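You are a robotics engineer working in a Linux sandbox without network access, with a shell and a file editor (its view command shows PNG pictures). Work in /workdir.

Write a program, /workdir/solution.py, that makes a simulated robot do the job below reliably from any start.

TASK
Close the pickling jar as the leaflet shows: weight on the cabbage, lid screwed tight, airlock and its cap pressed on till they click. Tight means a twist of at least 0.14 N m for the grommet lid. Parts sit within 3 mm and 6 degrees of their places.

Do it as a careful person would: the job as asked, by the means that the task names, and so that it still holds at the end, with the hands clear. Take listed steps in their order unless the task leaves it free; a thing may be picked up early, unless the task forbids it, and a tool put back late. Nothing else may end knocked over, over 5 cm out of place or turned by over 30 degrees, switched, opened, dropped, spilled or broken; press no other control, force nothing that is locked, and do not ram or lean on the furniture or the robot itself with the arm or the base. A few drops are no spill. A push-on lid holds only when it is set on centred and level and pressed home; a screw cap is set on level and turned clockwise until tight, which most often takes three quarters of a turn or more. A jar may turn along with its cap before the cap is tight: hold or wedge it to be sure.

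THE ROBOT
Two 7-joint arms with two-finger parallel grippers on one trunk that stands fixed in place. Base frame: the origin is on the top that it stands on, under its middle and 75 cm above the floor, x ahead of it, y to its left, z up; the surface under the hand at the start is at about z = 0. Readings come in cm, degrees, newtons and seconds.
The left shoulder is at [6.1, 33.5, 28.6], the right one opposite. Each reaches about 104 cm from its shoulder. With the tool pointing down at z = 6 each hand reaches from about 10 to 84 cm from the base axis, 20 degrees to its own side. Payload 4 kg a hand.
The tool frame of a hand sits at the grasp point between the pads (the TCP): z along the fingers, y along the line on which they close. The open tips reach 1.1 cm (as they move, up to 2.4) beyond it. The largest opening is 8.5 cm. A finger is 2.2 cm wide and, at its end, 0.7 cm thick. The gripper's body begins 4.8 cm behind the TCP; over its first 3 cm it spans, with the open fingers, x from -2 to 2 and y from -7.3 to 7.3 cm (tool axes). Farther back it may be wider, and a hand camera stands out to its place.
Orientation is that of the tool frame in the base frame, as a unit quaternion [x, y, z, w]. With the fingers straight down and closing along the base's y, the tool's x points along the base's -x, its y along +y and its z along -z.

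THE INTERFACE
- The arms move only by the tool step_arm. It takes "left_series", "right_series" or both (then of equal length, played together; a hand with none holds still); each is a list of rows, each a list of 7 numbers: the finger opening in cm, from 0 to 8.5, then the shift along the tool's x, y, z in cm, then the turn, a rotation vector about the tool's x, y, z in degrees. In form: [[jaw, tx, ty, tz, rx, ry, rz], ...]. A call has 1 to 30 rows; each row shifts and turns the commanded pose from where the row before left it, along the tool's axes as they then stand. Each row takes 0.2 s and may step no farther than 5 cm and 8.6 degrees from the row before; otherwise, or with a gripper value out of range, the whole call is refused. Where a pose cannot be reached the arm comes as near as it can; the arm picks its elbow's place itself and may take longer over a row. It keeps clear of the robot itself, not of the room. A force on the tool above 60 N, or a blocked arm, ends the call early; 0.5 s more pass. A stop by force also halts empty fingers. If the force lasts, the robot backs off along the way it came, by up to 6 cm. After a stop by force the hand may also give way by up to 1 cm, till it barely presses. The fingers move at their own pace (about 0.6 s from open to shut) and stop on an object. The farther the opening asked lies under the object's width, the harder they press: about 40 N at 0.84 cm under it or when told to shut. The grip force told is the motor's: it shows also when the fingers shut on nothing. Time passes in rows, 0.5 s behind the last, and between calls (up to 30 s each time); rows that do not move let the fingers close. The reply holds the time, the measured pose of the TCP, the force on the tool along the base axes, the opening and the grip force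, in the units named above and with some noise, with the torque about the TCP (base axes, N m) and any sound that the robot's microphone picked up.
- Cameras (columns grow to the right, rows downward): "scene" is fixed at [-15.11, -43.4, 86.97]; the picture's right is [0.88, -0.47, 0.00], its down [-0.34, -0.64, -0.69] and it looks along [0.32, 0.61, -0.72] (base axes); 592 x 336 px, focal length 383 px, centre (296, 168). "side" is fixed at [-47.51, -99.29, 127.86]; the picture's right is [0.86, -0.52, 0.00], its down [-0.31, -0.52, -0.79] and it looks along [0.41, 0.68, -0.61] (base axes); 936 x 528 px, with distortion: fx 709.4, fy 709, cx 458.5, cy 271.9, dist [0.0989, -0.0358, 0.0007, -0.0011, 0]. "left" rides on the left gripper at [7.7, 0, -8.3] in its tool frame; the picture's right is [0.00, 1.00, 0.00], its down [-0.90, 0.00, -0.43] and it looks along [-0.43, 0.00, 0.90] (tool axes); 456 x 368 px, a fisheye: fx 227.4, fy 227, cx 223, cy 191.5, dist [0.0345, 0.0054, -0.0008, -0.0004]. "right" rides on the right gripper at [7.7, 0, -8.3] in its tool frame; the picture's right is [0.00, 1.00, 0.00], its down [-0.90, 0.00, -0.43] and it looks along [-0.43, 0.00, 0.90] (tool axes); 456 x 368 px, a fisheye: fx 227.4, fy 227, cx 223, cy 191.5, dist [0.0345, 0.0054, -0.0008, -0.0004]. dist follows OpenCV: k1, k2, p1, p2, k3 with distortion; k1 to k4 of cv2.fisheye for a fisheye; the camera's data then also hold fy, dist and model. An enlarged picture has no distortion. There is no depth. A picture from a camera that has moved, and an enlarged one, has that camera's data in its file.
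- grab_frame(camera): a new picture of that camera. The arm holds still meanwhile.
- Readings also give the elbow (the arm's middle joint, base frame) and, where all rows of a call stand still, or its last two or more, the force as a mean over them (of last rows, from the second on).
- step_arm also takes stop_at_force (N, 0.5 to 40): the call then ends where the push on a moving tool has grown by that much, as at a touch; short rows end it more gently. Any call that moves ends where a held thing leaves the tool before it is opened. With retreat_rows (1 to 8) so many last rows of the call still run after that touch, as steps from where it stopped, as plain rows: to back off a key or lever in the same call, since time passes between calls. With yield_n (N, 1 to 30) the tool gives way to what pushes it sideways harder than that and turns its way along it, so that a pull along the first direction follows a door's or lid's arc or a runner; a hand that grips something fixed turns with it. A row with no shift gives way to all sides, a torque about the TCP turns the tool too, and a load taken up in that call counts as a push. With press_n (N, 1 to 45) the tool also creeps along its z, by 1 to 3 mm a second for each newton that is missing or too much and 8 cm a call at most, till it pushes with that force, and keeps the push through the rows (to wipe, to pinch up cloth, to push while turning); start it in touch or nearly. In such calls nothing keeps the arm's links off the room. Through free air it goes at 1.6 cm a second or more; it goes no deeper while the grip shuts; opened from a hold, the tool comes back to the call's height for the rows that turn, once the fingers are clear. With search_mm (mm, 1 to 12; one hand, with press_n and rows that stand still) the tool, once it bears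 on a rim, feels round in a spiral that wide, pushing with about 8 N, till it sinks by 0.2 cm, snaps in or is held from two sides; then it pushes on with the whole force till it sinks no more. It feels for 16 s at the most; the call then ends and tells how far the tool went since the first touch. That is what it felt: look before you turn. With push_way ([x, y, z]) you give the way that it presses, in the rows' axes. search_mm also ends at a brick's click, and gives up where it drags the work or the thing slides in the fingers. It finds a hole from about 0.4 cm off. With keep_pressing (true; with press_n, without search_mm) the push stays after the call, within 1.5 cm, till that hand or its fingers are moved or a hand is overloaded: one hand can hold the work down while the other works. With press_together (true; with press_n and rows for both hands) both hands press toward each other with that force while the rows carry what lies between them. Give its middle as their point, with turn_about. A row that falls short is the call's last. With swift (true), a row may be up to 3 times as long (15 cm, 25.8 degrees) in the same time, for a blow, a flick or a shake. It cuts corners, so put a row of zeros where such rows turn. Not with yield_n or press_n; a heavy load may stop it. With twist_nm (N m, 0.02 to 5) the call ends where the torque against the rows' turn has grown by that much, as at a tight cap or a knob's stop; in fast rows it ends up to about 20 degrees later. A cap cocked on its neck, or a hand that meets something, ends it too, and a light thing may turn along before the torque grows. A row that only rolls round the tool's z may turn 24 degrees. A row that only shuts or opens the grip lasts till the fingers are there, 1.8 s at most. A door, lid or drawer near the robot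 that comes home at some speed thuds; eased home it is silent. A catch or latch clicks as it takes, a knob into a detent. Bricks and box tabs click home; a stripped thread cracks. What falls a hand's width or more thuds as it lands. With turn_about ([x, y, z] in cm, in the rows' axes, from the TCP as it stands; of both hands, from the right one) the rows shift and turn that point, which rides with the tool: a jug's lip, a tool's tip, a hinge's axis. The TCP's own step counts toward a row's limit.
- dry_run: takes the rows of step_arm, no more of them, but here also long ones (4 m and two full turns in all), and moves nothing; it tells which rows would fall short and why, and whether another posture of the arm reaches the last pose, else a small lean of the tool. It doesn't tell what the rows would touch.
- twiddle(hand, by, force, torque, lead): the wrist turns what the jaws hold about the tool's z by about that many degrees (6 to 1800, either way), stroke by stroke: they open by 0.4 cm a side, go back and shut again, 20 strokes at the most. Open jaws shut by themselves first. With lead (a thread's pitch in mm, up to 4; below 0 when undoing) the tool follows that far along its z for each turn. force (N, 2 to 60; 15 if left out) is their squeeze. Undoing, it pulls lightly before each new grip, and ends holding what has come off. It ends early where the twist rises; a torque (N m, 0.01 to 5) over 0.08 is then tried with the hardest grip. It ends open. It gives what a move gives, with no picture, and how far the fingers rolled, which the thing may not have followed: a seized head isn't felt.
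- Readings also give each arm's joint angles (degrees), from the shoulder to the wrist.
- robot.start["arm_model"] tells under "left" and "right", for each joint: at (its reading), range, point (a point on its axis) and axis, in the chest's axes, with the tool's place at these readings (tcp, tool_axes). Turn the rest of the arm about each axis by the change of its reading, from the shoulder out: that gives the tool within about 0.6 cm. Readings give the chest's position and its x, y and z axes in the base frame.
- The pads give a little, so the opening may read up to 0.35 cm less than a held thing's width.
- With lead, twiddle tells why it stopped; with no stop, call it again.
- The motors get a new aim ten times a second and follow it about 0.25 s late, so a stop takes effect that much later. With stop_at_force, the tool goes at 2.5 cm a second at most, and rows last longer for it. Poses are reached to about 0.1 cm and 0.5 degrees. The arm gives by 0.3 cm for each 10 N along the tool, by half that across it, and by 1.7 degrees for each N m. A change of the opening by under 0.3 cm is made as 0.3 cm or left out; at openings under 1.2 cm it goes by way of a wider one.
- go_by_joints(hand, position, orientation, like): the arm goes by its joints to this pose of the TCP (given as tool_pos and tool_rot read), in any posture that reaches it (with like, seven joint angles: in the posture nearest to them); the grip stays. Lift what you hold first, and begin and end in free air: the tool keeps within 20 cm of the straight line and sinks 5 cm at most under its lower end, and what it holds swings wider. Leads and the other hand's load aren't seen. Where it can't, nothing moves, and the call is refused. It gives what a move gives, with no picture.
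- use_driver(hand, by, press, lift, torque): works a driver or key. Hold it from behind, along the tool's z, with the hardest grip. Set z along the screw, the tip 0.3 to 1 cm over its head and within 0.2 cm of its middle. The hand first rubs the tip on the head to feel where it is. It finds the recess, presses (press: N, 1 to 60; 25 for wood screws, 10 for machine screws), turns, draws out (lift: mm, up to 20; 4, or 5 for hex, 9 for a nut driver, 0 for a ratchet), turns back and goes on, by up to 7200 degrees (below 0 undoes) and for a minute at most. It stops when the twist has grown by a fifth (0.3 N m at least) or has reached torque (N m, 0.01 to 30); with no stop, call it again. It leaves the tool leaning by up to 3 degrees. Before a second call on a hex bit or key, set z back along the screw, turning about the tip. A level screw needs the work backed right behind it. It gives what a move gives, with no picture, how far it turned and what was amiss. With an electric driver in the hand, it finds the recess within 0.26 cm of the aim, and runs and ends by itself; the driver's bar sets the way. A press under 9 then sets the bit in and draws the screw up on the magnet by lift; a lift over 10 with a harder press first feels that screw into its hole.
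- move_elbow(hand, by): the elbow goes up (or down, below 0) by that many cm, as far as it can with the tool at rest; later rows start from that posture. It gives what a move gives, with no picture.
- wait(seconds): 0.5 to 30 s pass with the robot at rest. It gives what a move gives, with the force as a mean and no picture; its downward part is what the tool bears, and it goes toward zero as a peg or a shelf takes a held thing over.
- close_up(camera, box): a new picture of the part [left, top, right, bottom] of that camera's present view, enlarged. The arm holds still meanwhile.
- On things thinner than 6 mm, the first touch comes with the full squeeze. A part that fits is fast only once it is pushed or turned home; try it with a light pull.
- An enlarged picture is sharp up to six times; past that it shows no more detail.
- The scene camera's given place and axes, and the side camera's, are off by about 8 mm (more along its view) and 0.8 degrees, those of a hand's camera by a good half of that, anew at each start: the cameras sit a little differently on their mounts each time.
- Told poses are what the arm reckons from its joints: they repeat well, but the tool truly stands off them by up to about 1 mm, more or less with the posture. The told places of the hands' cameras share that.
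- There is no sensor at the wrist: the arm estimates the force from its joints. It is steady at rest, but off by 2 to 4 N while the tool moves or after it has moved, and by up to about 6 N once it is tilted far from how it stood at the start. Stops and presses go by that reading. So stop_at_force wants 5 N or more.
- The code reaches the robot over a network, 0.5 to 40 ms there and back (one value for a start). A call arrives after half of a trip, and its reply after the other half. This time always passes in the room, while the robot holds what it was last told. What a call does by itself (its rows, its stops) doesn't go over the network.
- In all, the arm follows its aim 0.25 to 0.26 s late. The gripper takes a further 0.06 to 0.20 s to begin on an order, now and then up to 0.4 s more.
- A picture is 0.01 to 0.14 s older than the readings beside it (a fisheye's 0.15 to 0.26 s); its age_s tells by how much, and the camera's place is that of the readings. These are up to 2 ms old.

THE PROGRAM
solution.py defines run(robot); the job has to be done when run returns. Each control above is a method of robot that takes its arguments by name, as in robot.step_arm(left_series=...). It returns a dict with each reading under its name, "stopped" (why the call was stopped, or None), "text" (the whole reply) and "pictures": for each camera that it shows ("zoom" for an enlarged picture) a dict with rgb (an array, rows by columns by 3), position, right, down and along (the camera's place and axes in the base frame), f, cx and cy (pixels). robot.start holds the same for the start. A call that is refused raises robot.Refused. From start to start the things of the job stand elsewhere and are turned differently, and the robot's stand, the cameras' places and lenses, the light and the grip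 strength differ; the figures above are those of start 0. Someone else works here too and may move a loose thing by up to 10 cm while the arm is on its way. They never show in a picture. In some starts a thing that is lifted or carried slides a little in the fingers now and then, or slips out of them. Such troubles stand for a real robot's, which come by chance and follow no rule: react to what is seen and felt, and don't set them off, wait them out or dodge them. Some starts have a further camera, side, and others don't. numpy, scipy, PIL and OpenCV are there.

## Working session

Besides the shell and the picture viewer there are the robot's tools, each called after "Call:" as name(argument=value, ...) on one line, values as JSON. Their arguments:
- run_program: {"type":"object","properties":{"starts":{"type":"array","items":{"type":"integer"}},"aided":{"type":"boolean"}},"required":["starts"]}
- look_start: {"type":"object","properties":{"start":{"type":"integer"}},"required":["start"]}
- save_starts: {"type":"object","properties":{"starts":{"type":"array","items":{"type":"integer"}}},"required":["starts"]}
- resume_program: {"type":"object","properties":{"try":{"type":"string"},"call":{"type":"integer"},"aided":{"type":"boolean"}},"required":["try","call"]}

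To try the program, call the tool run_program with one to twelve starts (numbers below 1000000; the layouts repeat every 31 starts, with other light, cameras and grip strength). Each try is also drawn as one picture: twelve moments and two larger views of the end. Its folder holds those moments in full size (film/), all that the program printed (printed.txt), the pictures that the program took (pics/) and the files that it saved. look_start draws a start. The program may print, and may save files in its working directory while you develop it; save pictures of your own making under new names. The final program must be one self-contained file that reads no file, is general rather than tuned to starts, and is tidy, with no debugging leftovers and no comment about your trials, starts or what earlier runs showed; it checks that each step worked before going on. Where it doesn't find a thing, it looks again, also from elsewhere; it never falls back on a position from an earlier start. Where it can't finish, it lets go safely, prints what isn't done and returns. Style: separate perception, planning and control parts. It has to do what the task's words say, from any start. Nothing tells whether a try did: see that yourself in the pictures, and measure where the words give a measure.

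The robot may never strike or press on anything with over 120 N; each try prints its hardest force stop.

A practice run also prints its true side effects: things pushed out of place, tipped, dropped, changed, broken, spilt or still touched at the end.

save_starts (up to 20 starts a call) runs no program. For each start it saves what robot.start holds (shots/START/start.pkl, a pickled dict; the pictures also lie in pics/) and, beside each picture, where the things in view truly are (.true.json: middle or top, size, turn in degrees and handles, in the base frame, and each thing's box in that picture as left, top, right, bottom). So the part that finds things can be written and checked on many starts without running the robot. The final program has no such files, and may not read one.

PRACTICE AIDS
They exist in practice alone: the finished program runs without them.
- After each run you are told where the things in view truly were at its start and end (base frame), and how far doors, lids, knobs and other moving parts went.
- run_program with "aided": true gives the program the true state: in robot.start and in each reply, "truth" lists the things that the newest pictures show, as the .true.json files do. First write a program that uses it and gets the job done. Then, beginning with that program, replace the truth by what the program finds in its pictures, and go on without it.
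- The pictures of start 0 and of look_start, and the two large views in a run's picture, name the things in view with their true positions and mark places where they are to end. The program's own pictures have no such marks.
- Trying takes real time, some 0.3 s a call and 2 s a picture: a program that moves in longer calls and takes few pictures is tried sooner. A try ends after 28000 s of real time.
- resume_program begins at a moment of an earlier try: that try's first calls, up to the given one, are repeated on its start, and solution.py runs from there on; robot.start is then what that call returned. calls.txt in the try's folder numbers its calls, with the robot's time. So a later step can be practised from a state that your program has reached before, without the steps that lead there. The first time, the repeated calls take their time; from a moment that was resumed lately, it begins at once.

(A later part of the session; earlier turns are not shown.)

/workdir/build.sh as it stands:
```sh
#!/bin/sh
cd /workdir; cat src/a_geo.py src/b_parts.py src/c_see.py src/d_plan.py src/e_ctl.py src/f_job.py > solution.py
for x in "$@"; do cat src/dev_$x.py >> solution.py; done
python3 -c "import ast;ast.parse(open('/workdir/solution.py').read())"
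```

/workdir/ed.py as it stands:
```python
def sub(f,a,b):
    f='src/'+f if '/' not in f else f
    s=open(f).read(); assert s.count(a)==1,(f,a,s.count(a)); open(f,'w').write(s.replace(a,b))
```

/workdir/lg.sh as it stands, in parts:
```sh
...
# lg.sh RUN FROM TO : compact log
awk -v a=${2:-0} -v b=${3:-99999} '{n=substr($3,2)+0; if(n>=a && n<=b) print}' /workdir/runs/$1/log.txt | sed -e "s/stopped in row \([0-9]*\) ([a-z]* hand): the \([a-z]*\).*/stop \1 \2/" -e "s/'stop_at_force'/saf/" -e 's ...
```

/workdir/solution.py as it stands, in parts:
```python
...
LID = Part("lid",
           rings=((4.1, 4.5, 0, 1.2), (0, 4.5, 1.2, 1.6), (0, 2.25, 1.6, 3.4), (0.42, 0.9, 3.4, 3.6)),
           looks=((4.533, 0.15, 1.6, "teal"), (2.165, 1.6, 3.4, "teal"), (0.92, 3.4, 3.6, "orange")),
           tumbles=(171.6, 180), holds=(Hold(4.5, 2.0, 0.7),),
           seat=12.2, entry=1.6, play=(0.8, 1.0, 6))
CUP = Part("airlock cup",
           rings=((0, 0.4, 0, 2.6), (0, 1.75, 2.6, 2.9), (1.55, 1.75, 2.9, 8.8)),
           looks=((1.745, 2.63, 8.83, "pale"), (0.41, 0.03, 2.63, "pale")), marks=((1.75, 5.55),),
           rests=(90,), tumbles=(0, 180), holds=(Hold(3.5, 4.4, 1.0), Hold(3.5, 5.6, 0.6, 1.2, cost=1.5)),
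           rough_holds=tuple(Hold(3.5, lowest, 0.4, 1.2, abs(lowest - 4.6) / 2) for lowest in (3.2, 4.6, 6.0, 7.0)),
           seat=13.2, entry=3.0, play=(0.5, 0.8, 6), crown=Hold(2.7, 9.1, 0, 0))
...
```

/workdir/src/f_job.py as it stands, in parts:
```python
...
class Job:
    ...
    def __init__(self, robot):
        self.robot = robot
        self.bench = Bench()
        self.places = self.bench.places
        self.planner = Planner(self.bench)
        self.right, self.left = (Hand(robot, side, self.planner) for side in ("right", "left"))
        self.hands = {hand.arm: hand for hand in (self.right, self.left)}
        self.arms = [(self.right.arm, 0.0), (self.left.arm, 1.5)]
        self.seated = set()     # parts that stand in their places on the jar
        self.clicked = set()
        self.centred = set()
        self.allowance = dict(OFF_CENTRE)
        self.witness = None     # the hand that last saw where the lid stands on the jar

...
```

Call:
run_program(starts=[2027,2028,2029,2030,2031,2032,2033,2034,2035,2036,2037,2038], aided=true)

```text
start 2027: the program ran to its end; ended at 521 s after 320 calls; force stops 0; side effects: none; picture: runs/081_start2027/film.png
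truly, at the start (base frame, cm): pickling jar middle [22.0, -3.0, 7.8], turned -90.0 degrees; pickle weight middle [34.4, -21.7, 2.9], turned 88.0 degrees; float bell middle [12.6, -8.0, 3.7], turned 142.0 degrees; grommet lid middle [25.4, 14.9, 2.9], turned -144.0 degrees; airlock cup middle [12.3, 22.9, 2.8], turned 32.0 degrees; vent cap middle [23.0, -26.5, 2.1], turned -70.0 degrees; pickling leaflet middle [53.2, -2.6, 13.3], turned -87.0 degrees; masa ball middle [50.1, 24.9, 3.3]; nutcracker lever middle [40.8, 55.0, 19.6], turned to -95.0 degrees (shut -95.0, open 0.0); bean jug middle [47.0, -32.1, 4.3], turned -90.0 degrees; masa ball middle [59.1, 23.9, 3.3]; pastry dough middle [57.1, 39.0, 3.3]; pickling board middle [25.5, -2.0, 2.1], turned -90.0 degrees; pastry board middle [57.0, 35.0, 0.8], turned 180.0 degrees; nutcracker middle [28.5, 55.0, 3.4], turned -90.0 degrees
truly, at the end (base frame, cm): pickling jar middle [22.1, -3.0, 7.8], turned -91.0 degrees; pickle weight middle [22.0, -2.9, 12.1], turned 168.0 degrees; float bell middle [22.0, -3.1, 20.7], turned 173.0 degrees; grommet lid middle [22.1, -3.0, 15.1], turned 25.0 degrees; airlock cup middle [22.1, -3.0, 18.7], turned -58.0 degrees; vent cap middle [22.1, -3.0, 23.3], turned -70.0 degrees; cherry stoner plunger middle [27.0, 74.0, 18.7], slid to -0.0 (shut 0.0, open 3.4); pickling board middle [25.5, -2.0, 2.1], turned -90.0 degrees; nutcracker lever middle [40.8, 55.0, 19.6], turned to -95.0 degrees (shut -95.0, open 0.0); pickling leaflet middle [53.2, -2.6, 13.3], turned -87.0 degrees
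truly, parts that move: nutcracker lever turns from -95 (shut) to 0 (open) degrees: -95 at the start, -95 to -95 on the way, -95 at the end; cherry stoner plunger slides from 0 (shut) to 34 (open) mm: -0 at the start, -0 to -0 on the way, -0 at the end
The jar is closed.

start 2028: the program ran to its end; ended at 770 s after 476 calls; force stops 0; side effects: none; picture: runs/081_start2028/film.png
truly, at the start (base frame, cm): pickling jar middle [22.0, -3.0, 7.8], turned -90.0 degrees; pickle weight middle [31.2, -19.7, 2.9], turned -164.0 degrees; float bell middle [8.7, -4.2, 1.0], turned 90.0 degrees; grommet lid middle [28.7, 14.4, 2.9], turned 89.0 degrees; airlock cup middle [19.9, 20.8, 2.8], turned -21.0 degrees; vent cap middle [12.5, 5.2, 2.1], turned 12.0 degrees; pickling leaflet middle [50.5, -2.0, 13.3], turned -90.0 degrees; masa ball middle [50.1, 24.9, 3.3]; nutcracker lever middle [40.8, 55.0, 19.6], turned to -95.0 degrees (shut -95.0, open 0.0); masa ball middle [59.1, 23.9, 3.3]; bean jug middle [47.0, -32.1, 4.3], turned -90.0 degrees; pickling board middle [25.5, -2.0, 2.1], turned -90.0 degrees; pastry dough middle [57.1, 39.0, 3.3]; pastry board middle [57.0, 35.0, 0.8], turned 180.0 degrees
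truly, at the end (base frame, cm): pickling jar middle [22.1, -2.9, 7.8], turned -93.0 degrees; pickle weight middle [22.2, -2.9, 12.1], turned -127.0 degrees; float bell middle [22.1, -2.9, 20.7], turned 121.0 degrees; grommet lid middle [22.1, -2.9, 15.1], turned -64.0 degrees; airlock cup middle [22.1, -2.9, 18.7], turned 160.0 degrees; vent cap middle [22.1, -2.9, 23.3], turned 21.0 degrees; cherry stoner plunger middle [27.0, 74.0, 18.7], slid to -0.0 (shut 0.0, open 3.4); pickling board middle [25.5, -2.0, 2.1], turned -90.0 degrees; nutcracker lever middle [40.8, 55.0, 19.6], turned to -95.0 degrees (shut -95.0, open 0.0); pickling leaflet middle [50.5, -2.0, 13.3], turned -90.0 degrees
truly, parts that move: nutcracker lever turns from -95 (shut) to 0 (open) degrees: -95 at the start, -95 to -95 on the way, -95 at the end; cherry stoner plunger slides from 0 (shut) to 34 (open) mm: -0 at the start, -0 to -0 on the way, -0 at the end
Trouble: the float bell caught on the way in
Trouble: the fingers did not close on the float bell
The jar is closed.

start 2029: the program ran to its end; ended at 622 s after 370 calls; force stops 0; side effects: none; picture: runs/081_start2029/film.png
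truly, at the start (base frame, cm): pickling jar middle [22.0, 2.0, 7.8], turned -90.0 degrees; pickle weight middle [32.0, -18.2, 2.9], turned -88.0 degrees; float bell middle [9.3, 10.3, 1.0], turned 84.0 degrees; grommet lid middle [34.8, 12.5, 2.9], turned 94.0 degrees; airlock cup middle [12.7, 2.8, 2.8], turned 80.0 degrees; vent cap middle [12.4, -7.5, 2.1], turned 166.0 degrees; pickling leaflet middle [50.5, 3.0, 13.3], turned -90.0 degrees; masa ball middle [50.1, 29.9, 3.3]; nutcracker lever middle [40.8, 60.0, 19.6], turned to -95.0 degrees (shut -95.0, open 0.0); pickling board middle [25.5, 3.0, 2.1], turned -90.0 degrees; masa ball middle [59.1, 28.9, 3.3]; bean jug middle [47.0, -27.1, 4.3], turned -90.0 degrees; pastry dough middle [57.0, 44.0, 3.3]; pastry board middle [57.0, 40.0, 0.8], turned 180.0 degrees
truly, at the end (base frame, cm): pickling jar middle [22.1, 2.2, 7.8], turned -93.0 degrees; pickle weight middle [22.1, 2.1, 12.1], turned -120.0 degrees; float bell middle [22.2, 2.1, 20.7], turned 95.0 degrees; grommet lid middle [22.1, 2.2, 15.1], turned -120.0 degrees; airlock cup middle [22.1, 2.2, 18.7], turned -1.0 degrees; vent cap middle [22.1, 2.2, 23.3], turned 156.0 degrees; cherry stoner plunger middle [27.0, 79.0, 18.7], slid to -0.0 (shut 0.0, open 3.4); pickling board middle [25.5, 3.0, 2.1], turned -90.0 degrees; nutcracker lever middle [40.8, 60.0, 19.6], turned to -95.0 degrees (shut -95.0, open 0.0); pickling leaflet middle [50.5, 3.0, 13.3], turned -90.0 degrees
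truly, parts that move: nutcracker lever turns from -95 (shut) to 0 (open) degrees: -95 at the start, -95 to -95 on the way, -95 at the end; cherry stoner plunger slides from 0 (shut) to 34 (open) mm: -0 at the start, -0 to -0 on the way, -0 at the end
The jar is closed.

start 2030: the program ran to its end; ended at 590 s after 360 calls; force stops 0; side effects: none; picture: runs/081_start2030/film.png
truly, at the start (base frame, cm): pickling jar middle [27.0, 7.0, 7.8], turned -90.0 degrees; pickle weight middle [40.3, 7.1, 2.9], turned 90.0 degrees; float bell middle [13.6, 24.5, 1.0], turned -90.0 degrees; grommet lid middle [38.5, 20.5, 2.9], turned -174.0 degrees; airlock cup middle [19.4, 18.2, 2.8], turned 24.0 degrees; vent cap middle [20.5, -9.5, 2.1], turned -90.0 degrees; nutcracker lever middle [45.8, 65.0, 19.6], turned to -95.0 degrees (shut -95.0, open 0.0); cherry stoner plunger middle [32.0, 84.0, 18.7], slid to -0.0 (shut 0.0, open 3.4); pickling board middle [30.5, 8.0, 2.1], turned -90.0 degrees; pickling leaflet middle [58.1, 7.2, 13.3], turned -93.0 degrees; nutcracker middle [33.5, 65.0, 3.4], turned -90.0 degrees; walnut middle [53.8, 73.9, 1.9], turned 1.0 degrees; walnut middle [50.8, 76.6, 2.0], turned -90.0 degrees; scrap cup middle [60.0, 64.5, 3.0], turned 180.0 degrees; cherry stoner middle [33.0, 84.0, 7.3], turned -90.0 degrees; nut bowl middle [53.5, 77.0, 2.1], turned 180.0 degrees
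truly, at the end (base frame, cm): pickling jar middle [27.0, 7.3, 7.8], turned -94.0 degrees; pickle weight middle [27.0, 7.4, 12.1], turned 118.0 degrees; float bell middle [27.1, 7.2, 20.7], turned -115.0 degrees; grommet lid middle [27.0, 7.3, 15.1], turned -27.0 degrees; airlock cup middle [27.0, 7.3, 18.7], turned 160.0 degrees; vent cap middle [27.0, 7.3, 23.3], turned -20.0 degrees; pickling board middle [30.5, 8.0, 2.1], turned -90.0 degrees; cherry stoner plunger middle [32.0, 84.0, 18.7], slid to -0.0 (shut 0.0, open 3.4); nutcracker lever middle [45.8, 65.0, 19.6], turned to -95.0 degrees (shut -95.0, open 0.0); pickling leaflet middle [58.1, 7.2, 13.3], turned -93.0 degrees
truly, parts that move: nutcracker lever turns from -95 (shut) to 0 (open) degrees: -95 at the start, -95 to -95 on the way, -95 at the end; cherry stoner plunger slides from 0 (shut) to 34 (open) mm: -0 at the start, -0 to -0 on the way, -0 at the end; butter churn crank turns from 0 (shut) to 360 (open) degrees: -0 at the start, -0 to -0 on the way, -0 at the end
The jar is closed.

start 2031: the program ran to its end; ended at 658 s after 382 calls; force stops 0; side effects: none; picture: runs/081_start2031/film.png
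truly, at the start (base frame, cm): pickling jar middle [22.1, -11.7, 7.8], turned -90.0 degrees; pickle weight middle [32.1, -25.3, 2.9], turned 144.0 degrees; float bell middle [8.6, -23.3, 1.0], turned -90.0 degrees; grommet lid middle [24.9, 6.3, 2.9], turned -168.0 degrees; airlock cup middle [27.5, 25.7, 1.8], turned -81.0 degrees; vent cap middle [18.6, -30.9, 2.1], turned -21.0 degrees; bean jug middle [47.0, -42.1, 4.3], turned -90.0 degrees; pickling leaflet middle [53.5, -12.6, 13.3], turned -90.0 degrees; masa ball middle [50.1, 14.9, 3.3]; masa ball middle [59.1, 13.9, 3.3]; pastry board middle [57.0, 25.0, 0.8], turned 180.0 degrees; pastry dough middle [57.1, 29.0, 3.3]; pickling board middle [25.6, -10.6, 2.1], turned -90.0 degrees; nutcracker lever middle [40.8, 45.0, 19.6], turned to -95.0 degrees (shut -95.0, open 0.0)
truly, at the end (base frame, cm): pickling jar middle [22.2, -11.5, 7.8], turned -90.0 degrees; pickle weight middle [22.2, -11.5, 12.1], turned 104.0 degrees; float bell middle [22.2, -11.5, 20.7], turned -104.0 degrees; grommet lid middle [22.2, -11.5, 15.1], turned -38.0 degrees; airlock cup middle [22.2, -11.5, 18.7], turned 67.0 degrees; vent cap middle [22.2, -11.5, 23.3], turned 79.0 degrees; pickling board middle [25.6, -10.6, 2.1], turned -90.0 degrees; nutcracker lever middle [40.8, 45.0, 19.6], turned to -95.0 degrees (shut -95.0, open 0.0); pickling leaflet middle [53.5, -12.6, 13.3], turned -90.0 degrees
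truly, parts that move: nutcracker lever turns from -95 (shut) to 0 (open) degrees: -95 at the start, -95 to -95 on the way, -95 at the end; cherry stoner plunger slides from 0 (shut) to 34 (open) mm: -0 at the start, -0 to -0 on the way, -0 at the end
Trouble: the fingers did not close on the vent cap
Trouble: the vent cap is not quite where it was seen
The jar is closed.

start 2032: the program ran to its end; ended at 701 s after 386 calls; force stops 0; side effects: none; picture: runs/081_start2032/film.png
truly, at the start (base frame, cm): pickling jar middle [22.0, -38.0, 7.8], turned -90.0 degrees; pickle weight middle [32.9, -55.3, 2.9], turned 179.0 degrees; float bell middle [16.2, -25.7, 3.7], turned -18.0 degrees; grommet lid middle [27.0, -21.0, 2.9], turned -18.0 degrees; airlock cup middle [19.1, -11.1, 2.8], turned 88.0 degrees; vent cap middle [11.0, -56.5, 1.8], turned 108.0 degrees; bean jug middle [47.0, -67.1, 4.3], turned -90.0 degrees; nutcracker lever middle [40.8, 20.0, 19.6], turned to -95.0 degrees (shut -95.0, open 0.0); pastry dough middle [57.0, 4.0, 3.3]; masa ball middle [50.1, -10.1, 3.3]; masa ball middle [59.1, -11.1, 3.3]; butter churn crank middle [72.0, 23.1, 23.7], turned to -0.0 degrees (shut 0.0, open 360.0); pastry board middle [57.0, 0.0, 0.8], turned 180.0 degrees; pickling leaflet middle [53.3, -37.7, 13.3], turned -87.0 degrees; rolling pin middle [74.0, 1.0, 2.8], turned -90.0 degrees; scrap cup middle [55.0, 19.5, 3.0], turned 180.0 degrees
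truly, at the end (base frame, cm): pickling jar middle [22.0, -37.9, 7.8], turned -92.0 degrees; pickle weight middle [22.0, -37.9, 12.1], turned -103.0 degrees; float bell middle [22.0, -38.0, 20.7], turned 4.0 degrees; grommet lid middle [22.0, -37.9, 15.1], turned 125.0 degrees; airlock cup middle [22.0, -37.9, 18.7], turned 87.0 degrees; vent cap middle [22.0, -37.9, 23.3], turned 162.0 degrees; pickling board middle [25.5, -37.0, 2.1], turned -90.0 degrees; cherry stoner plunger middle [27.0, 39.0, 18.7], slid to -0.0 (shut 0.0, open 3.4); pickling leaflet middle [53.3, -37.7, 13.3], turned -87.0 degrees
truly, parts that move: nutcracker lever turns from -95 (shut) to 0 (open) degrees: -95 at the start, -95 to -95 on the way, -95 at the end; butter churn crank turns from 0 (shut) to 360 (open) degrees: -0 at the start, -0 to -0 on the way, -0 at the end; cherry stoner plunger slides from 0 (shut) to 34 (open) mm: -0 at the start, -0 to -0 on the way, -0 at the end
Trouble: the airlock cup is not quite where it was seen
The jar is closed.

start 2033: the program ran to its end; ended at 436 s after 295 calls; force stops 0; side effects: none; picture: runs/081_start2033/film.png
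truly, at the start (base frame, cm): pickling jar middle [22.0, 2.0, 7.8], turned -90.0 degrees; pickle weight middle [34.8, 10.2, 2.9], turned -39.0 degrees; float bell middle [17.9, 10.4, 3.7], turned 80.0 degrees; grommet lid middle [29.2, 23.8, 2.9], turned 81.0 degrees; airlock cup middle [20.5, 18.4, 2.8], turned -174.0 degrees; vent cap middle [22.5, -21.4, 2.1], turned 30.0 degrees; nutcracker lever middle [40.8, 60.0, 19.6], turned to -95.0 degrees (shut -95.0, open 0.0); pastry dough middle [57.1, 44.0, 3.3]; pickling leaflet middle [50.5, 3.0, 13.3], turned -90.0 degrees; scrap cup middle [55.0, 59.5, 3.0], turned 180.0 degrees; butter churn crank middle [72.0, 63.1, 23.7], turned to -0.0 degrees (shut 0.0, open 360.0); nutcracker middle [28.5, 60.0, 3.4], turned -90.0 degrees; pastry board middle [57.0, 40.0, 0.8], turned 180.0 degrees; walnut middle [48.8, 68.9, 1.9], turned 1.0 degrees; masa ball middle [50.1, 29.9, 3.3]; cherry stoner plunger middle [27.0, 79.0, 18.7], slid to -0.0 (shut 0.0, open 3.4)
truly, at the end (base frame, cm): pickling jar middle [22.0, 2.1, 7.8], turned -91.0 degrees; pickle weight middle [22.0, 2.1, 12.1], turned -30.0 degrees; float bell middle [22.0, 2.0, 20.7], turned 46.0 degrees; grommet lid middle [22.0, 2.1, 15.1], turned -91.0 degrees; airlock cup middle [22.0, 2.1, 18.7], turned -60.0 degrees; vent cap middle [22.0, 2.1, 23.3], turned -40.0 degrees; cherry stoner plunger middle [27.0, 79.0, 18.7], slid to -0.0 (shut 0.0, open 3.4); pickling board middle [25.5, 3.0, 2.1], turned -90.0 degrees; nutcracker lever middle [40.8, 60.0, 19.6], turned to -95.0 degrees (shut -95.0, open 0.0); pickling leaflet middle [50.5, 3.0, 13.3], turned -90.0 degrees
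truly, parts that move: nutcracker lever turns from -95 (shut) to 0 (open) degrees: -95 at the start, -95 to -95 on the way, -95 at the end; butter churn crank turns from 0 (shut) to 360 (open) degrees: -0 at the start, -0 to -0 on the way, -0 at the end; cherry stoner plunger slides from 0 (shut) to 34 (open) mm: -0 at the start, -0 to -0 on the way, -0 at the end
The jar is closed.

start 2034: the program ran to its end; ended at 629 s after 350 calls; force stops 0; side effects: none; picture: runs/081_start2034/film.png
truly, at the start (base frame, cm): pickling jar middle [22.0, -38.0, 7.8], turned -90.0 degrees; pickle weight middle [33.5, -48.1, 2.9], turned -107.0 degrees; float bell middle [20.3, -58.5, 3.7], turned -97.0 degrees; grommet lid middle [28.1, -22.1, 2.9], turned 95.0 degrees; airlock cup middle [24.8, -13.4, 2.8], turned 176.0 degrees; vent cap middle [21.4, -51.1, 2.1], turned 61.0 degrees; nutcracker lever middle [40.8, 20.0, 19.6], turned to -95.0 degrees (shut -95.0, open 0.0); masa ball middle [50.1, -10.1, 3.3]; masa ball middle [59.1, -11.1, 3.3]; pastry dough middle [57.0, 4.0, 3.3]; pastry board middle [57.0, 0.0, 0.8], turned 180.0 degrees; butter churn crank middle [72.0, 23.1, 23.7], turned to -0.0 degrees (shut 0.0, open 360.0); pickling leaflet middle [50.5, -37.0, 13.3], turned -90.0 degrees
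truly, at the end (base frame, cm): pickling jar middle [22.1, -37.9, 7.8], turned -93.0 degrees; pickle weight middle [22.0, -37.8, 12.1], turned -111.0 degrees; float bell middle [22.1, -37.8, 20.7], turned -28.0 degrees; grommet lid middle [22.1, -37.9, 15.1], turned -151.0 degrees; airlock cup middle [22.1, -37.9, 18.7], turned -138.0 degrees; vent cap middle [22.1, -37.9, 23.3], turned 96.0 degrees; pickling board middle [25.5, -37.0, 2.1], turned -90.0 degrees; pickling leaflet middle [50.5, -37.0, 13.3], turned -90.0 degrees; cherry stoner plunger middle [27.0, 39.0, 18.7], slid to -0.0 (shut 0.0, open 3.4)
truly, parts that move: nutcracker lever turns from -95 (shut) to 0 (open) degrees: -95 at the start, -95 to -95 on the way, -95 at the end; butter churn crank turns from 0 (shut) to 360 (open) degrees: -0 at the start, -0 to -0 on the way, -0 at the end; cherry stoner plunger slides from 0 (shut) to 34 (open) mm: -0 at the start, -0 to -0 on the way, -0 at the end
Trouble: the fingers did not close on the airlock cup
Trouble: the airlock cup is not where it was
The jar is closed.

start 2035: the program ran to its end; ended at 588 s after 364 calls; force stops 0; side effects: none; picture: runs/081_start2035/film.png
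truly, at the start (base frame, cm): pickling jar middle [21.9, 1.2, 7.8], turned -89.0 degrees; pickle weight middle [27.2, -14.4, 2.9], turned -157.0 degrees; float bell middle [17.7, -8.9, 3.7], turned 3.0 degrees; grommet lid middle [25.6, 21.9, 2.9], turned -56.0 degrees; airlock cup middle [11.8, 22.0, 2.8], turned 169.0 degrees; vent cap middle [16.9, -15.1, 2.1], turned 136.0 degrees; pickling leaflet middle [50.5, 3.0, 13.3], turned -90.0 degrees; masa ball middle [50.1, 29.9, 3.3]; nutcracker lever middle [40.8, 60.0, 19.6], turned to -95.0 degrees (shut -95.0, open 0.0); bean jug middle [47.0, -27.1, 4.3], turned -90.0 degrees; masa ball middle [59.1, 28.9, 3.3]; pastry dough middle [57.1, 44.0, 3.3]; pastry board middle [57.0, 40.0, 0.8], turned 180.0 degrees; pickling board middle [25.4, 2.3, 2.1], turned -89.0 degrees
truly, at the end (base frame, cm): pickling jar middle [22.0, 1.3, 7.8], turned -91.0 degrees; pickle weight middle [22.0, 1.3, 12.1], turned -138.0 degrees; float bell middle [22.0, 1.4, 20.7], turned -8.0 degrees; grommet lid middle [22.0, 1.3, 15.1], turned 104.0 degrees; airlock cup middle [22.0, 1.3, 18.7], turned -60.0 degrees; vent cap middle [22.0, 1.3, 23.3], turned -132.0 degrees; cherry stoner plunger middle [27.0, 79.0, 18.7], slid to -0.0 (shut 0.0, open 3.4); pickling board middle [25.5, 2.3, 2.1], turned -90.0 degrees; nutcracker lever middle [40.8, 60.0, 19.6], turned to -95.0 degrees (shut -95.0, open 0.0); pickling leaflet middle [50.5, 3.0, 13.3], turned -90.0 degrees
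truly, parts that move: nutcracker lever turns from -95 (shut) to 0 (open) degrees: -95 at the start, -95 to -95 on the way, -95 at the end; cherry stoner plunger slides from 0 (shut) to 34 (open) mm: -0 at the start, -0 to -0 on the way, -0 at the end
Trouble: the fingers did not close on the vent cap
Trouble: the vent cap is not quite where it was seen
The jar is closed.

start 2036: the program ran to its end; ended at 545 s after 335 calls; force stops 0; side effects: none; picture: runs/081_start2036/film.png
truly, at the start (base frame, cm): pickling jar middle [22.0, 2.0, 7.8], turned -90.0 degrees; pickle weight middle [31.4, -17.6, 2.9], turned 12.0 degrees; float bell middle [21.0, 11.4, 3.7], turned -132.0 degrees; grommet lid middle [24.7, 19.6, 2.9], turned 168.0 degrees; airlock cup middle [24.1, 28.3, 2.8], turned -175.0 degrees; vent cap middle [17.8, -17.1, 2.1], turned -166.0 degrees; nutcracker lever middle [40.8, 60.0, 19.6], turned to -95.0 degrees (shut -95.0, open 0.0); pickling leaflet middle [53.1, 2.1, 13.3], turned -88.0 degrees; pickling board middle [25.5, 3.0, 2.1], turned -90.0 degrees; butter churn crank middle [72.0, 63.1, 23.7], turned to -0.0 degrees (shut 0.0, open 360.0); cherry stoner plunger middle [27.0, 79.0, 18.7], slid to -0.0 (shut 0.0, open 3.4); bean jug middle [47.0, -27.1, 4.3], turned -90.0 degrees; scrap cup middle [55.0, 59.5, 3.0], turned 180.0 degrees; pastry dough middle [57.1, 44.0, 3.3]; nutcracker middle [28.5, 60.0, 3.4], turned -90.0 degrees; walnut middle [48.8, 68.9, 1.9], turned 1.0 degrees
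truly, at the end (base frame, cm): pickling jar middle [22.0, 2.1, 7.8], turned -93.0 degrees; pickle weight middle [22.0, 2.1, 12.1], turned -12.0 degrees; float bell middle [22.0, 2.1, 20.7], turned -164.0 degrees; grommet lid middle [22.0, 2.1, 15.1], turned 25.0 degrees; airlock cup middle [22.0, 2.1, 18.7], turned -61.0 degrees; vent cap middle [22.0, 2.1, 23.3], turned 124.0 degrees; cherry stoner plunger middle [27.0, 79.0, 18.7], slid to -0.0 (shut 0.0, open 3.4); pickling board middle [25.5, 3.0, 2.1], turned -90.0 degrees; nutcracker lever middle [40.8, 60.0, 19.6], turned to -95.0 degrees (shut -95.0, open 0.0); pickling leaflet middle [53.1, 2.1, 13.3], turned -88.0 degrees
truly, parts that move: nutcracker lever turns from -95 (shut) to 0 (open) degrees: -95 at the start, -95 to -95 on the way, -95 at the end; butter churn crank turns from 0 (shut) to 360 (open) degrees: -0 at the start, -0 to -0 on the way, -0 at the end; cherry stoner plunger slides from 0 (shut) to 34 (open) mm: -0 at the start, -0 to -0 on the way, -0 at the end
Trouble: the fingers did not close on the lid
Trouble: the lid is not quite where it was seen
The jar is closed.

start 2037: the program ran to its end; ended at 855 s after 490 calls; force stops 0; side effects: none; picture: runs/081_start2037/film.png
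truly, at the start (base frame, cm): pickling jar middle [22.2, -37.9, 7.8], turned -90.0 degrees; pickle weight middle [29.2, -54.1, 2.9], turned 19.0 degrees; float bell middle [21.4, -56.6, 3.7], turned -4.0 degrees; grommet lid middle [26.1, -19.7, 2.9], turned 61.0 degrees; airlock cup middle [15.2, -28.7, 2.8], turned 68.0 degrees; vent cap middle [11.4, -56.7, 1.9], turned 87.0 degrees; nutcracker lever middle [40.8, 20.0, 19.6], turned to -95.0 degrees (shut -95.0, open 0.0); masa ball middle [50.1, -10.1, 3.3]; bean jug middle [47.0, -67.1, 4.3], turned -90.0 degrees; pastry dough middle [57.0, 4.0, 3.3]; masa ball middle [59.1, -11.1, 3.3]; pastry board middle [57.0, 0.0, 0.8], turned 180.0 degrees; scrap cup middle [55.0, 19.5, 3.0], turned 180.0 degrees
truly, at the end (base frame, cm): pickling jar middle [22.3, -38.0, 7.8], turned -90.0 degrees; pickle weight middle [22.4, -38.1, 12.1], turned 84.0 degrees; float bell middle [22.3, -38.0, 20.7], turned 65.0 degrees; grommet lid middle [22.3, -38.0, 15.1], turned -151.0 degrees; airlock cup middle [22.3, -38.0, 18.7], turned -71.0 degrees; vent cap middle [22.3, -38.0, 23.3], turned 148.0 degrees; pickling board middle [25.7, -37.0, 2.1], turned -90.0 degrees; pickling leaflet middle [52.3, -37.4, 13.3], turned -90.0 degrees; cherry stoner plunger middle [27.0, 39.0, 18.7], slid to -0.0 (shut 0.0, open 3.4)
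truly, parts that move: nutcracker lever turns from -95 (shut) to 0 (open) degrees: -95 at the start, -95 to -95 on the way, -95 at the end; cherry stoner plunger slides from 0 (shut) to 34 (open) mm: -0 at the start, -0 to -0 on the way, -0 at the end
Trouble: the lid is no longer in the fingers
Trouble: the airlock cup has slid in the fingers
Trouble: the airlock cup is no longer in the fingers
The jar is closed.

start 2038: the program ran to its end; ended at 521 s after 346 calls; force stops 0; side effects: none; picture: runs/081_start2038/film.png
truly, at the start (base frame, cm): pickling jar middle [22.0, 2.0, 7.8], turned -90.0 degrees; pickle weight middle [32.7, -17.6, 2.9], turned -11.0 degrees; float bell middle [20.1, -14.8, 3.7], turned -2.0 degrees; grommet lid middle [28.2, 20.7, 2.9], turned 83.0 degrees; airlock cup middle [19.1, 18.5, 2.8], turned -19.0 degrees; vent cap middle [12.6, 6.2, 2.1], turned -178.0 degrees; pickling leaflet middle [51.4, 2.4, 13.3], turned -92.0 degrees; masa ball middle [50.1, 29.9, 3.3]; masa ball middle [59.1, 28.9, 3.3]; bean jug middle [47.0, -27.1, 4.3], turned -90.0 degrees; pickling board middle [25.5, 3.0, 2.1], turned -90.0 degrees; pastry board middle [57.0, 40.0, 0.8], turned 180.0 degrees; pastry dough middle [57.1, 44.0, 3.3]; nutcracker lever middle [40.8, 60.0, 19.6], turned to -95.0 degrees (shut -95.0, open 0.0)
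truly, at the end (base frame, cm): pickling jar middle [22.0, 2.1, 7.8], turned -91.0 degrees; pickle weight middle [22.0, 2.1, 12.1], turned 37.0 degrees; float bell middle [22.0, 2.2, 20.7], turned 16.0 degrees; grommet lid middle [22.0, 2.1, 15.1], turned -128.0 degrees; airlock cup middle [22.0, 2.1, 18.7], turned -39.0 degrees; vent cap middle [22.0, 2.1, 23.3], turned 102.0 degrees; cherry stoner plunger middle [27.0, 79.0, 18.7], slid to -0.0 (shut 0.0, open 3.4); pickling board middle [25.5, 3.0, 2.1], turned -90.0 degrees; nutcracker lever middle [40.8, 60.0, 19.6], turned to -95.0 degrees (shut -95.0, open 0.0); pickling leaflet middle [51.4, 2.4, 13.3], turned -92.0 degrees
truly, parts that move: nutcracker lever turns from -95 (shut) to 0 (open) degrees: -95 at the start, -95 to -95 on the way, -95 at the end; cherry stoner plunger slides from 0 (shut) to 34 (open) mm: -0 at the start, -0 to -0 on the way, -0 at the end
The jar is closed.
```

```bash
cd /workdir; a=$(grep -n "STEP float" runs/081_start2028/log.txt | cut -d: -f1); b=$(grep -n "STEP vent" runs/081_start2028/log.txt | cut -d: -f1); sed -n ${a},${b}p runs/081_start2028/log.txt | grep -v "move err" | sed -e "s/stopped in row \([0-9]*\) ([a-z]* hand): the \([a-z]*\).*/stop \1 \2/" -e "s/'stop_at_force'/saf/" -e 's/  */ /g' -e 's/ [rl] \[[-0-9, ]*\]$//' | cut -c1-150
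```

```text
 507.9 682 #305 STEP float bell
 507.9 684 #305 pickups float bell deliveries 1s []
 507.9 703 #305 pickups float bell set_downs 20s [('right', 2.1, 90, 0, 10.5), ('left', 2.1, 90, 0, 10.8), ('left', 2.1, 90, 0, 11.2)]
 538.0 726 #312 fit see float bell q0.97 s0.82 [11.32 -4.31 1.1 ] t91.2 err [ 0.02 -0.11 0.05] true tilt 90
 543.4 730 #315 step 13 {saf: 6.0} [10.53, -4.26, 3.25] F [-0.5, 0.6, 0.8] T 0.09 w 3.27 
 544.7 731 #316 grip right float bell 2.0 [10.53 -4.26 3.36]
 559.0 752 #322 step 23 {saf: 6.0} [28.4, 10.87, 4.45] F [-0.5, -1.4, 2.4] T 0.11 w 2.0 ['stop 23 force
 560.5 754 #323 step 3 {saf: 6.0} [28.41, 10.86, 4.44] F [0.4, -0.7, 1.8] T 0.08 w 2.0 ['stop 3 force
 572.4 767 #331 fit see float bell q1.00 s0.81 [28.57 10.02 2.21] t91.2 err [-0.03 -0.09 0.05] true tilt 88
 572.4 771 #331 pickups float bell deliveries 4s [('right', 0.8, -90, 0, 11.2), ('right', 0.8, -81, 0, 11.2), ('right', 0.8, -99, 0, 13.1)]
 590.9 786 #338 fit see float bell q1.00 s0.85 [28.57 10.05 2.08] t88.4 err [-0.01 -0.05 0.05] true tilt 88
 596.2 790 #341 step 13 {saf: 6.0} [28.66, 15.0, 4.07] F [0.9, 0.3, 0.9] T 0.05 w 2.27 
 597.4 792 #342 grip right float bell 0.81 [28.66 15.01 4.07]
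 599.9 796 #346 fit held float bell q1.00 s0.87 [27.62 7.93 4.05] t89.9 err [-0.06 -0.07 -0.14] true tilt 88
 599.9 796 #346 viewpoint lid 0.0s None
 607.8 807 #351 fit held float bell q0.98 s0.80 [21.92 -2.58 25.08] t4.1 err [-0.2 0.35 0.07] true tilt 3 offjar [ 0.1 -0.2]
 610.1 811 #354 fit held float bell q0.93 s0.75 [22.08 -2.97 25.06] t0.4 err [-0.21 0.32 0.06] true tilt 1 offjar [ 0.2 -0.4]
 610.1 811 #354 fit see lid q0.00 s0.00 [22.05 -2.98 13.32] t0.0 err [-0.05 -0.08 0.02] true tilt 0 offjar [0. 0.]
 612.8 814 #356 step 13 {saf: 6.0} [23.1, -4.8, 28.11] F [-1.7, -5.8, 0.3] T -0.33 w 0.76 ['stop 4 force
 613.8 816 #357 step 12 {saf: 6.0} [23.09, -4.8, 28.11] F [-1.2, -6.2, -0.4] T -0.32 w 0.76 ['stop 2 force
 613.8 816 #357 TROUBLE the float bell caught on the way in
 616.1 819 #359 viewpoint lid 0.0s None
 616.1 821 #360 REFUSED go_by_joints it found no way there; nothing moved
 622.0 827 #361 swing with load True
 627.1 833 #362 swing with load True
 627.1 833 #362 swing with load True
 629.7 837 #366 fit see lid q1.00 s0.72 [22.1 -2.96 13.31] t0.2 err [-0. -0.06 0.01] true tilt 0 offjar [0. 0.]
 631.4 839 #368 REFUSED go_by_joints it found no way there; nothing moved
 636.4 845 #369 swing with load True
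 641.2 850 #370 swing with load True
 641.2 850 #370 swing with load True
 645.0 856 #375 fit held float bell q0.96 s0.68 [22.15 -2.77 24.97] t2.2 err [-0.12 0.24 0.07] true tilt 3 offjar [ 0.2 -0.2]
 645.0 856 #375 fit see lid q0.00 s0.00 [22.1 -2.96 13.32] t0.0 err [-0. -0.06 0.02] true tilt 0 offjar [0. 0.]
 649.5 861 #377 step 13 {saf: 6.0} [23.14, -4.8, 24.71] F [-3.2, -5.0, 0.2] T -0.34 w 0.76 
 649.5 861 #377 let go float bell off 1.48 [-0.04 -0.04] tilt 0.1
 660.4 870 #385 fit see lid q1.00 s0.98 [22.06 -2.95 13.31] t0.0 err [-0.04 -0.05 0.01] true tilt 0 offjar [0. 0.]
 660.4 871 #386 fit see float bell q1.00 s0.89 [22.2 -2.96 18.14] t6.1 err [-0. -0.03 0.03] true tilt 8 offjar [ 0.1 -0.3]
 660.4 871 #386 checked float bell [ 0.14 -0.29 0. ]
 660.4 871 #386 RECENTRE [ 0.14 -0.29 0. ]
 660.4 871 #386 from_above 0s [('right', 45, 0, 12.6), ('right', -45, 0, 12.9), ('left', -45, 0, 13.4)]
 669.0 878 #393 fit see lid q1.00 s0.83 [22. -2.92 13.3 ] t0.1 err [-0.09 -0.02 0. ] true tilt 0 offjar [0. 0.]
 678.2 886 #397 step 26 {saf: 6.0} [21.08, -3.04, 25.57] F [0.5, -1.4, 2.7] T 0.05 w 2.51 ['stop 25 force
 679.5 888 #398 step 4 {saf: 6.0} [21.07, -3.06, 25.56] F [0.4, -0.2, 3.2] T -0.07 w 2.51 ['stop 4 force
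 681.6 891 #400 step 2 {saf: 6.0} [21.06, -3.09, 25.22] F [-0.3, -2.9, 3.4] T 0.12 w 1.32 
 682.7 893 #401 step 2 {} [21.08, -3.1, 25.19] F [0.0, -0.9, 2.6] T -0.08 w 0.0 ['stop 2 held
 683.8 895 #402 TROUBLE the fingers did not close on the float bell
 691.2 904 #409 fit see lid q1.00 s0.98 [22.04 -2.93 13.31] t0.0 err [-0.06 -0.03 0.01] true tilt 0 offjar [0. 0.]
 691.2 905 #410 fit see float bell q0.82 s0.64 [22.43 -2.98 18.15] t1.7 err [ 0.02 -0.1 0.05] true tilt 7 offjar [0.3 0.1]
 691.2 905 #410 checked float bell [0.38 0.03 0. ]
 691.2 905 #410 RECENTRE [0.38 0.03 0. ]
 691.2 905 #410 from_above 0s [('right', -45, 0, 12.7), ('right', 45, 0, 13.0), ('right', 45, 0, 13.8)]
 699.5 913 #417 fit see lid q1.00 s0.76 [22.09 -3. 13.29] t0.2 err [-0.01 -0.09 -0.01] true tilt 0 offjar [0. 0.]
 708.0 919 #421 step 26 {saf: 6.0} [22.48, -3.93, 25.56] F [-1.3, -2.4, 0.3] T 0.1 w 2.48 ['stop 26 force
 709.3 921 #422 step 4 {saf: 6.0} [22.48, -3.95, 25.55] F [-1.3, -1.3, 0.4] T 0.11 w 2.48 ['stop 4 force
 711.5 924 #424 step 2 {saf: 6.0} [22.38, -3.96, 25.2] F [0.2, -1.1, -0.4] T 0.17 w 1.27 
 712.7 926 #425 grip right float bell 0.81 [22.35 -3.96 25.2 ]
 713.6 927 #426 step 2 {saf: 6.0} [22.48, -3.93, 25.44] F [-1.5, -1.6, -1.0] T 0.12 w 0.76 
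 714.4 928 #427 step 1 {saf: 6.0} [22.42, -3.84, 25.52] F [-0.4, -1.7, -2.1] T 0.19 w 0.76 
 715.3 929 #428 step 2 {saf: 6.0} [22.35, -3.93, 25.25] F [-1.9, -2.0, -0.5] T 0.04 w 0.76 
 715.3 929 #428 let go float bell off -0.04 [-0.1 -0.03] tilt 0.3
 724.5 938 #436 fit see lid q1.00 s0.98 [22.06 -2.93 13.3 ] t0.0 err [-0.04 -0.03 0. ] true tilt 0 offjar [0. 0.]
 724.5 938 #437 fit see float bell q1.00 s0.94 [22.05 -2.94 18.12] t0.3 err [-0.05 -0.03 0.02] true tilt 0 offjar [0. 0.]
 724.5 938 #437 checked float bell [-0.01 -0. 0. ]
 724.5 938 #437 STEP vent cap
```

```bash
cd /workdir; for f in b_parts c_see e_ctl f_job; do diff -U1 src_073/$f.py src/$f.py | grep -v '^@@\|^+++\|^---'; done; ./build.sh; awk 'length>120' solution.py; grep -n "open(\|pickle\|truth\|import " solution.py; md5sum solution.py; cp solution.py solution_final_c.py; rm -rf src_082; cp -r src src_082; sed -n 1,30p solution.py
```

```text
     rests: tuple = (0,)     # tilts at which it is laid out on the bench
-    tumbles: tuple = ()     # and those at which it may also come to rest after a fall
+    tumbles: tuple = ()     # and those at which it may also come to rest later on
     holds: tuple = ()
            looks=((1.745, 2.63, 8.83, "pale"), (0.41, 0.03, 2.63, "pale")), marks=((1.75, 5.55),),
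-           rests=(90,), tumbles=(180,), holds=(Hold(3.5, 4.4, 1.0), Hold(3.5, 5.6, 0.6, 1.2, cost=1.5)),
+           rests=(90,), tumbles=(0, 180), holds=(Hold(3.5, 4.4, 1.0), Hold(3.5, 5.6, 0.6, 1.2, cost=1.5)),
            rough_holds=tuple(Hold(3.5, lowest, 0.4, 1.2, abs(lowest - 4.6) / 2) for lowest in (3.2, 4.6, 6.0, 7.0)),
     def best(self, guesses, reach):
+        """The best fit near the guesses; a lone guess is also tried just where it is."""
         slid = sorted((self.slide(guess, reach) for guess in guesses), key=lambda entry: -entry[0])
-        return max((self.refine(guess) for _, guess in slid[:4]), key=lambda fit: fit.score)
+        starts = [guess for _, guess in slid[:4]] + (guesses if len(guesses) == 1 else [])
+        return max(map(self.refine, starts), key=lambda fit: fit.score)
 
             return Fit(guesses[0].place, 0.0, 0.0, None)
-        fitter = self.fitter(view, part)
+        before_lid = part is CUP and guesses[0].place.foot[2] > LID.seat
+        fitter = self.fitter(view, part, before_lid)
         fit = fitter.best(guesses, reach)
         self.clicked = False
+        self.wary = False
         self.way_out = None
     def move(self, *goals, length=3.0):
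-        """Go through poses in free air."""
-        if not self.run_rows(self.rows(goals, length)) or norm(self.pose.origin - goals[-1].origin) > 0.6:
+        """Go through poses in free air; once something has been in the way, slowly and ready to stop."""
+        care = {"stop_at_force": 15.0} if self.wary else {}
+        if not self.run_rows(self.rows(goals, length), **care) or norm(self.pose.origin - goals[-1].origin) > 0.6:
+            self.wary = True
             self.rest()
 
+    def tug(self, height, force):
+        """Lift gently by a height; True if the load holds back by more than a force."""
+        self.rest()
+        before = self.reading("wrist_force")[2]
+        if self.feel(self.pose.shifted(height * UP), 0.1, force):
+            return True
+        self.rest()
+        return before - self.reading("wrist_force")[2] > force - 1.0
+
     def set_jaw(self, width):
         self.ease()
-        width, self.load = self.width, None
+        width, self.load, self.wary = self.width, None, False
         self.set_jaw(min(width + clearance, OPEN))
 COVERED = {LID: WEIGHT, CAP: BELL}
+LIGHT_PULL = 5.0        # lifts any loose part, but not the jar
 TIGHT = 0.3             # the twist that counts as tight, with room for the error of the reading
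     def hover(self, hand, x, y):
-        """An overview from high above a spot."""
+        """An overview from high above a spot, or from the hand's home if that spot is out of reach."""
         self.claim(hand)
         hand.rise(TRAVEL_HEIGHT + 4)
-        if not (hand.go_high((x, y, 42)) or hand.go_home() and hand.go_high((x, y, 42))):
-            raise Trouble("the hand cannot get above the bench")
+        if not hand.go_high((x, y, 42)) and hand.go_home():
+            hand.go_high((x, y, 42))
         return hand.eye.overview()
         self.places.pop(part, None)
-        for state in (self.seated, self.clicked, self.centred):
-            state.discard(part)
+        self.seated.discard(part)
+        self.centred.discard(part)
 
 
+    def loosen(self, hand):
+        """Pull lightly at a part that was gripped on the jar; if the jar would come along, let it go again."""
+        part, pose = hand.load.part, hand.pose
+        if hand.tug(1.0, LIGHT_PULL):
+            hand.feel(pose, 0.1)
+            self.clicked.add(part)
+            self.let_go(hand)
+            raise Trouble(f"the {part.name} is fast on the jar")
+
     def take(self, ways):
             hand.grip(grasp)
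+            if self.places[grasp.part].foot[2] > JAR.height / 2:
+                self.loosen(hand)
             self.forget(grasp.part)
+            self.clicked.discard(grasp.part)
             hand.carry_in()
                 return
-            self.allowance[part] = min(self.allowance[part] + 0.04, FAR_OFF_CENTRE)
+            self.allowance[part] = min(self.allowance[part] + 0.02, FAR_OFF_CENTRE)
             hand = self.centre(part)
 
+    def unload(self):
+        """Lower what is held until it bears on something, and let it go there."""
+        for hand in self.hands.values():
+            if hand.load:
+                hand.feel(hand.pose.shifted(-lowest_point(hand.pose, hand.width, hand.load) * UP), 0.3)
+                hand.release(1.5)
+
     def do(self):
         finally:
-            self.attempt(self.leave, self.withdraw)
+            self.attempt(self.leave, self.unload)
             print("Not done: " + "; ".join(name for name, _ in steps) if steps else "The jar is closed.")
6:import itertools
7:from dataclasses import dataclass, replace
8:from functools import lru_cache, partial, reduce
10:import cv2
11:import numpy as np
12:from scipy.optimize import least_squares
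13:from scipy.spatial.transform import Rotation
1218:    def into_the_open(self, arms, part):
1888:    def move_into_the_open(self, part):
1890:        hand = self.take(self.planner.into_the_open(self.arms, part))
1924:            if direct and direct[0][1].cost > AWKWARD and not moved and self.move_into_the_open(part):
1932:            elif self.move_into_the_open(part):
2117:            self.move_into_the_open(part)
b119d32531c49c2b6ecce88e9e7b5381  solution.py
"""Close a pickling jar: weight, screw lid, airlock cup, float bell and vent cap.

Lengths are in cm, angles in degrees, forces in N and torques in N m.
The file holds, in this order: geometry, models, perception, planning, control and the job.
"""
import itertools
from dataclasses import dataclass, replace
from functools import lru_cache, partial, reduce

import cv2
import numpy as np
from scipy.optimize import least_squares
from scipy.spatial.transform import Rotation


# ======================================================================================
# Geometry
# ======================================================================================

AHEAD, LEFT, UP = np.eye(3)


def norm(vectors):
    return np.sqrt(np.einsum("...i,...i", vectors, vectors))


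def unit(vectors):
    return vectors / np.maximum(norm(vectors), 1e-9)[..., None]
```

```bash
cd /workdir; python3 - <<'E'
from ed import sub
sub('c_see.py','''        before_lid = part is CUP and guesses[0].place.foot[2] > LID.seat
        fitter = self.fitter(view, part, before_lid)
''','''        cluttered = part is CUP and guesses[0].place.foot[2] > LID.seat     # the lid shows through its clear wall
        fitter = self.fitter(view, part, cluttered)
''')
sub('f_job.py','''        self.clicked = set()
''','''        self.clicked = set()    # parts that were heard or felt to be fast, and have not been taken off since
''')
E
./build.sh; awk 'length>120' solution.py; md5sum solution.py; cp solution.py solution_final_c.py; rm -rf src_082; cp -r src src_082
```

```text
0dd48f29751905d328e2416001615d64  solution.py
```

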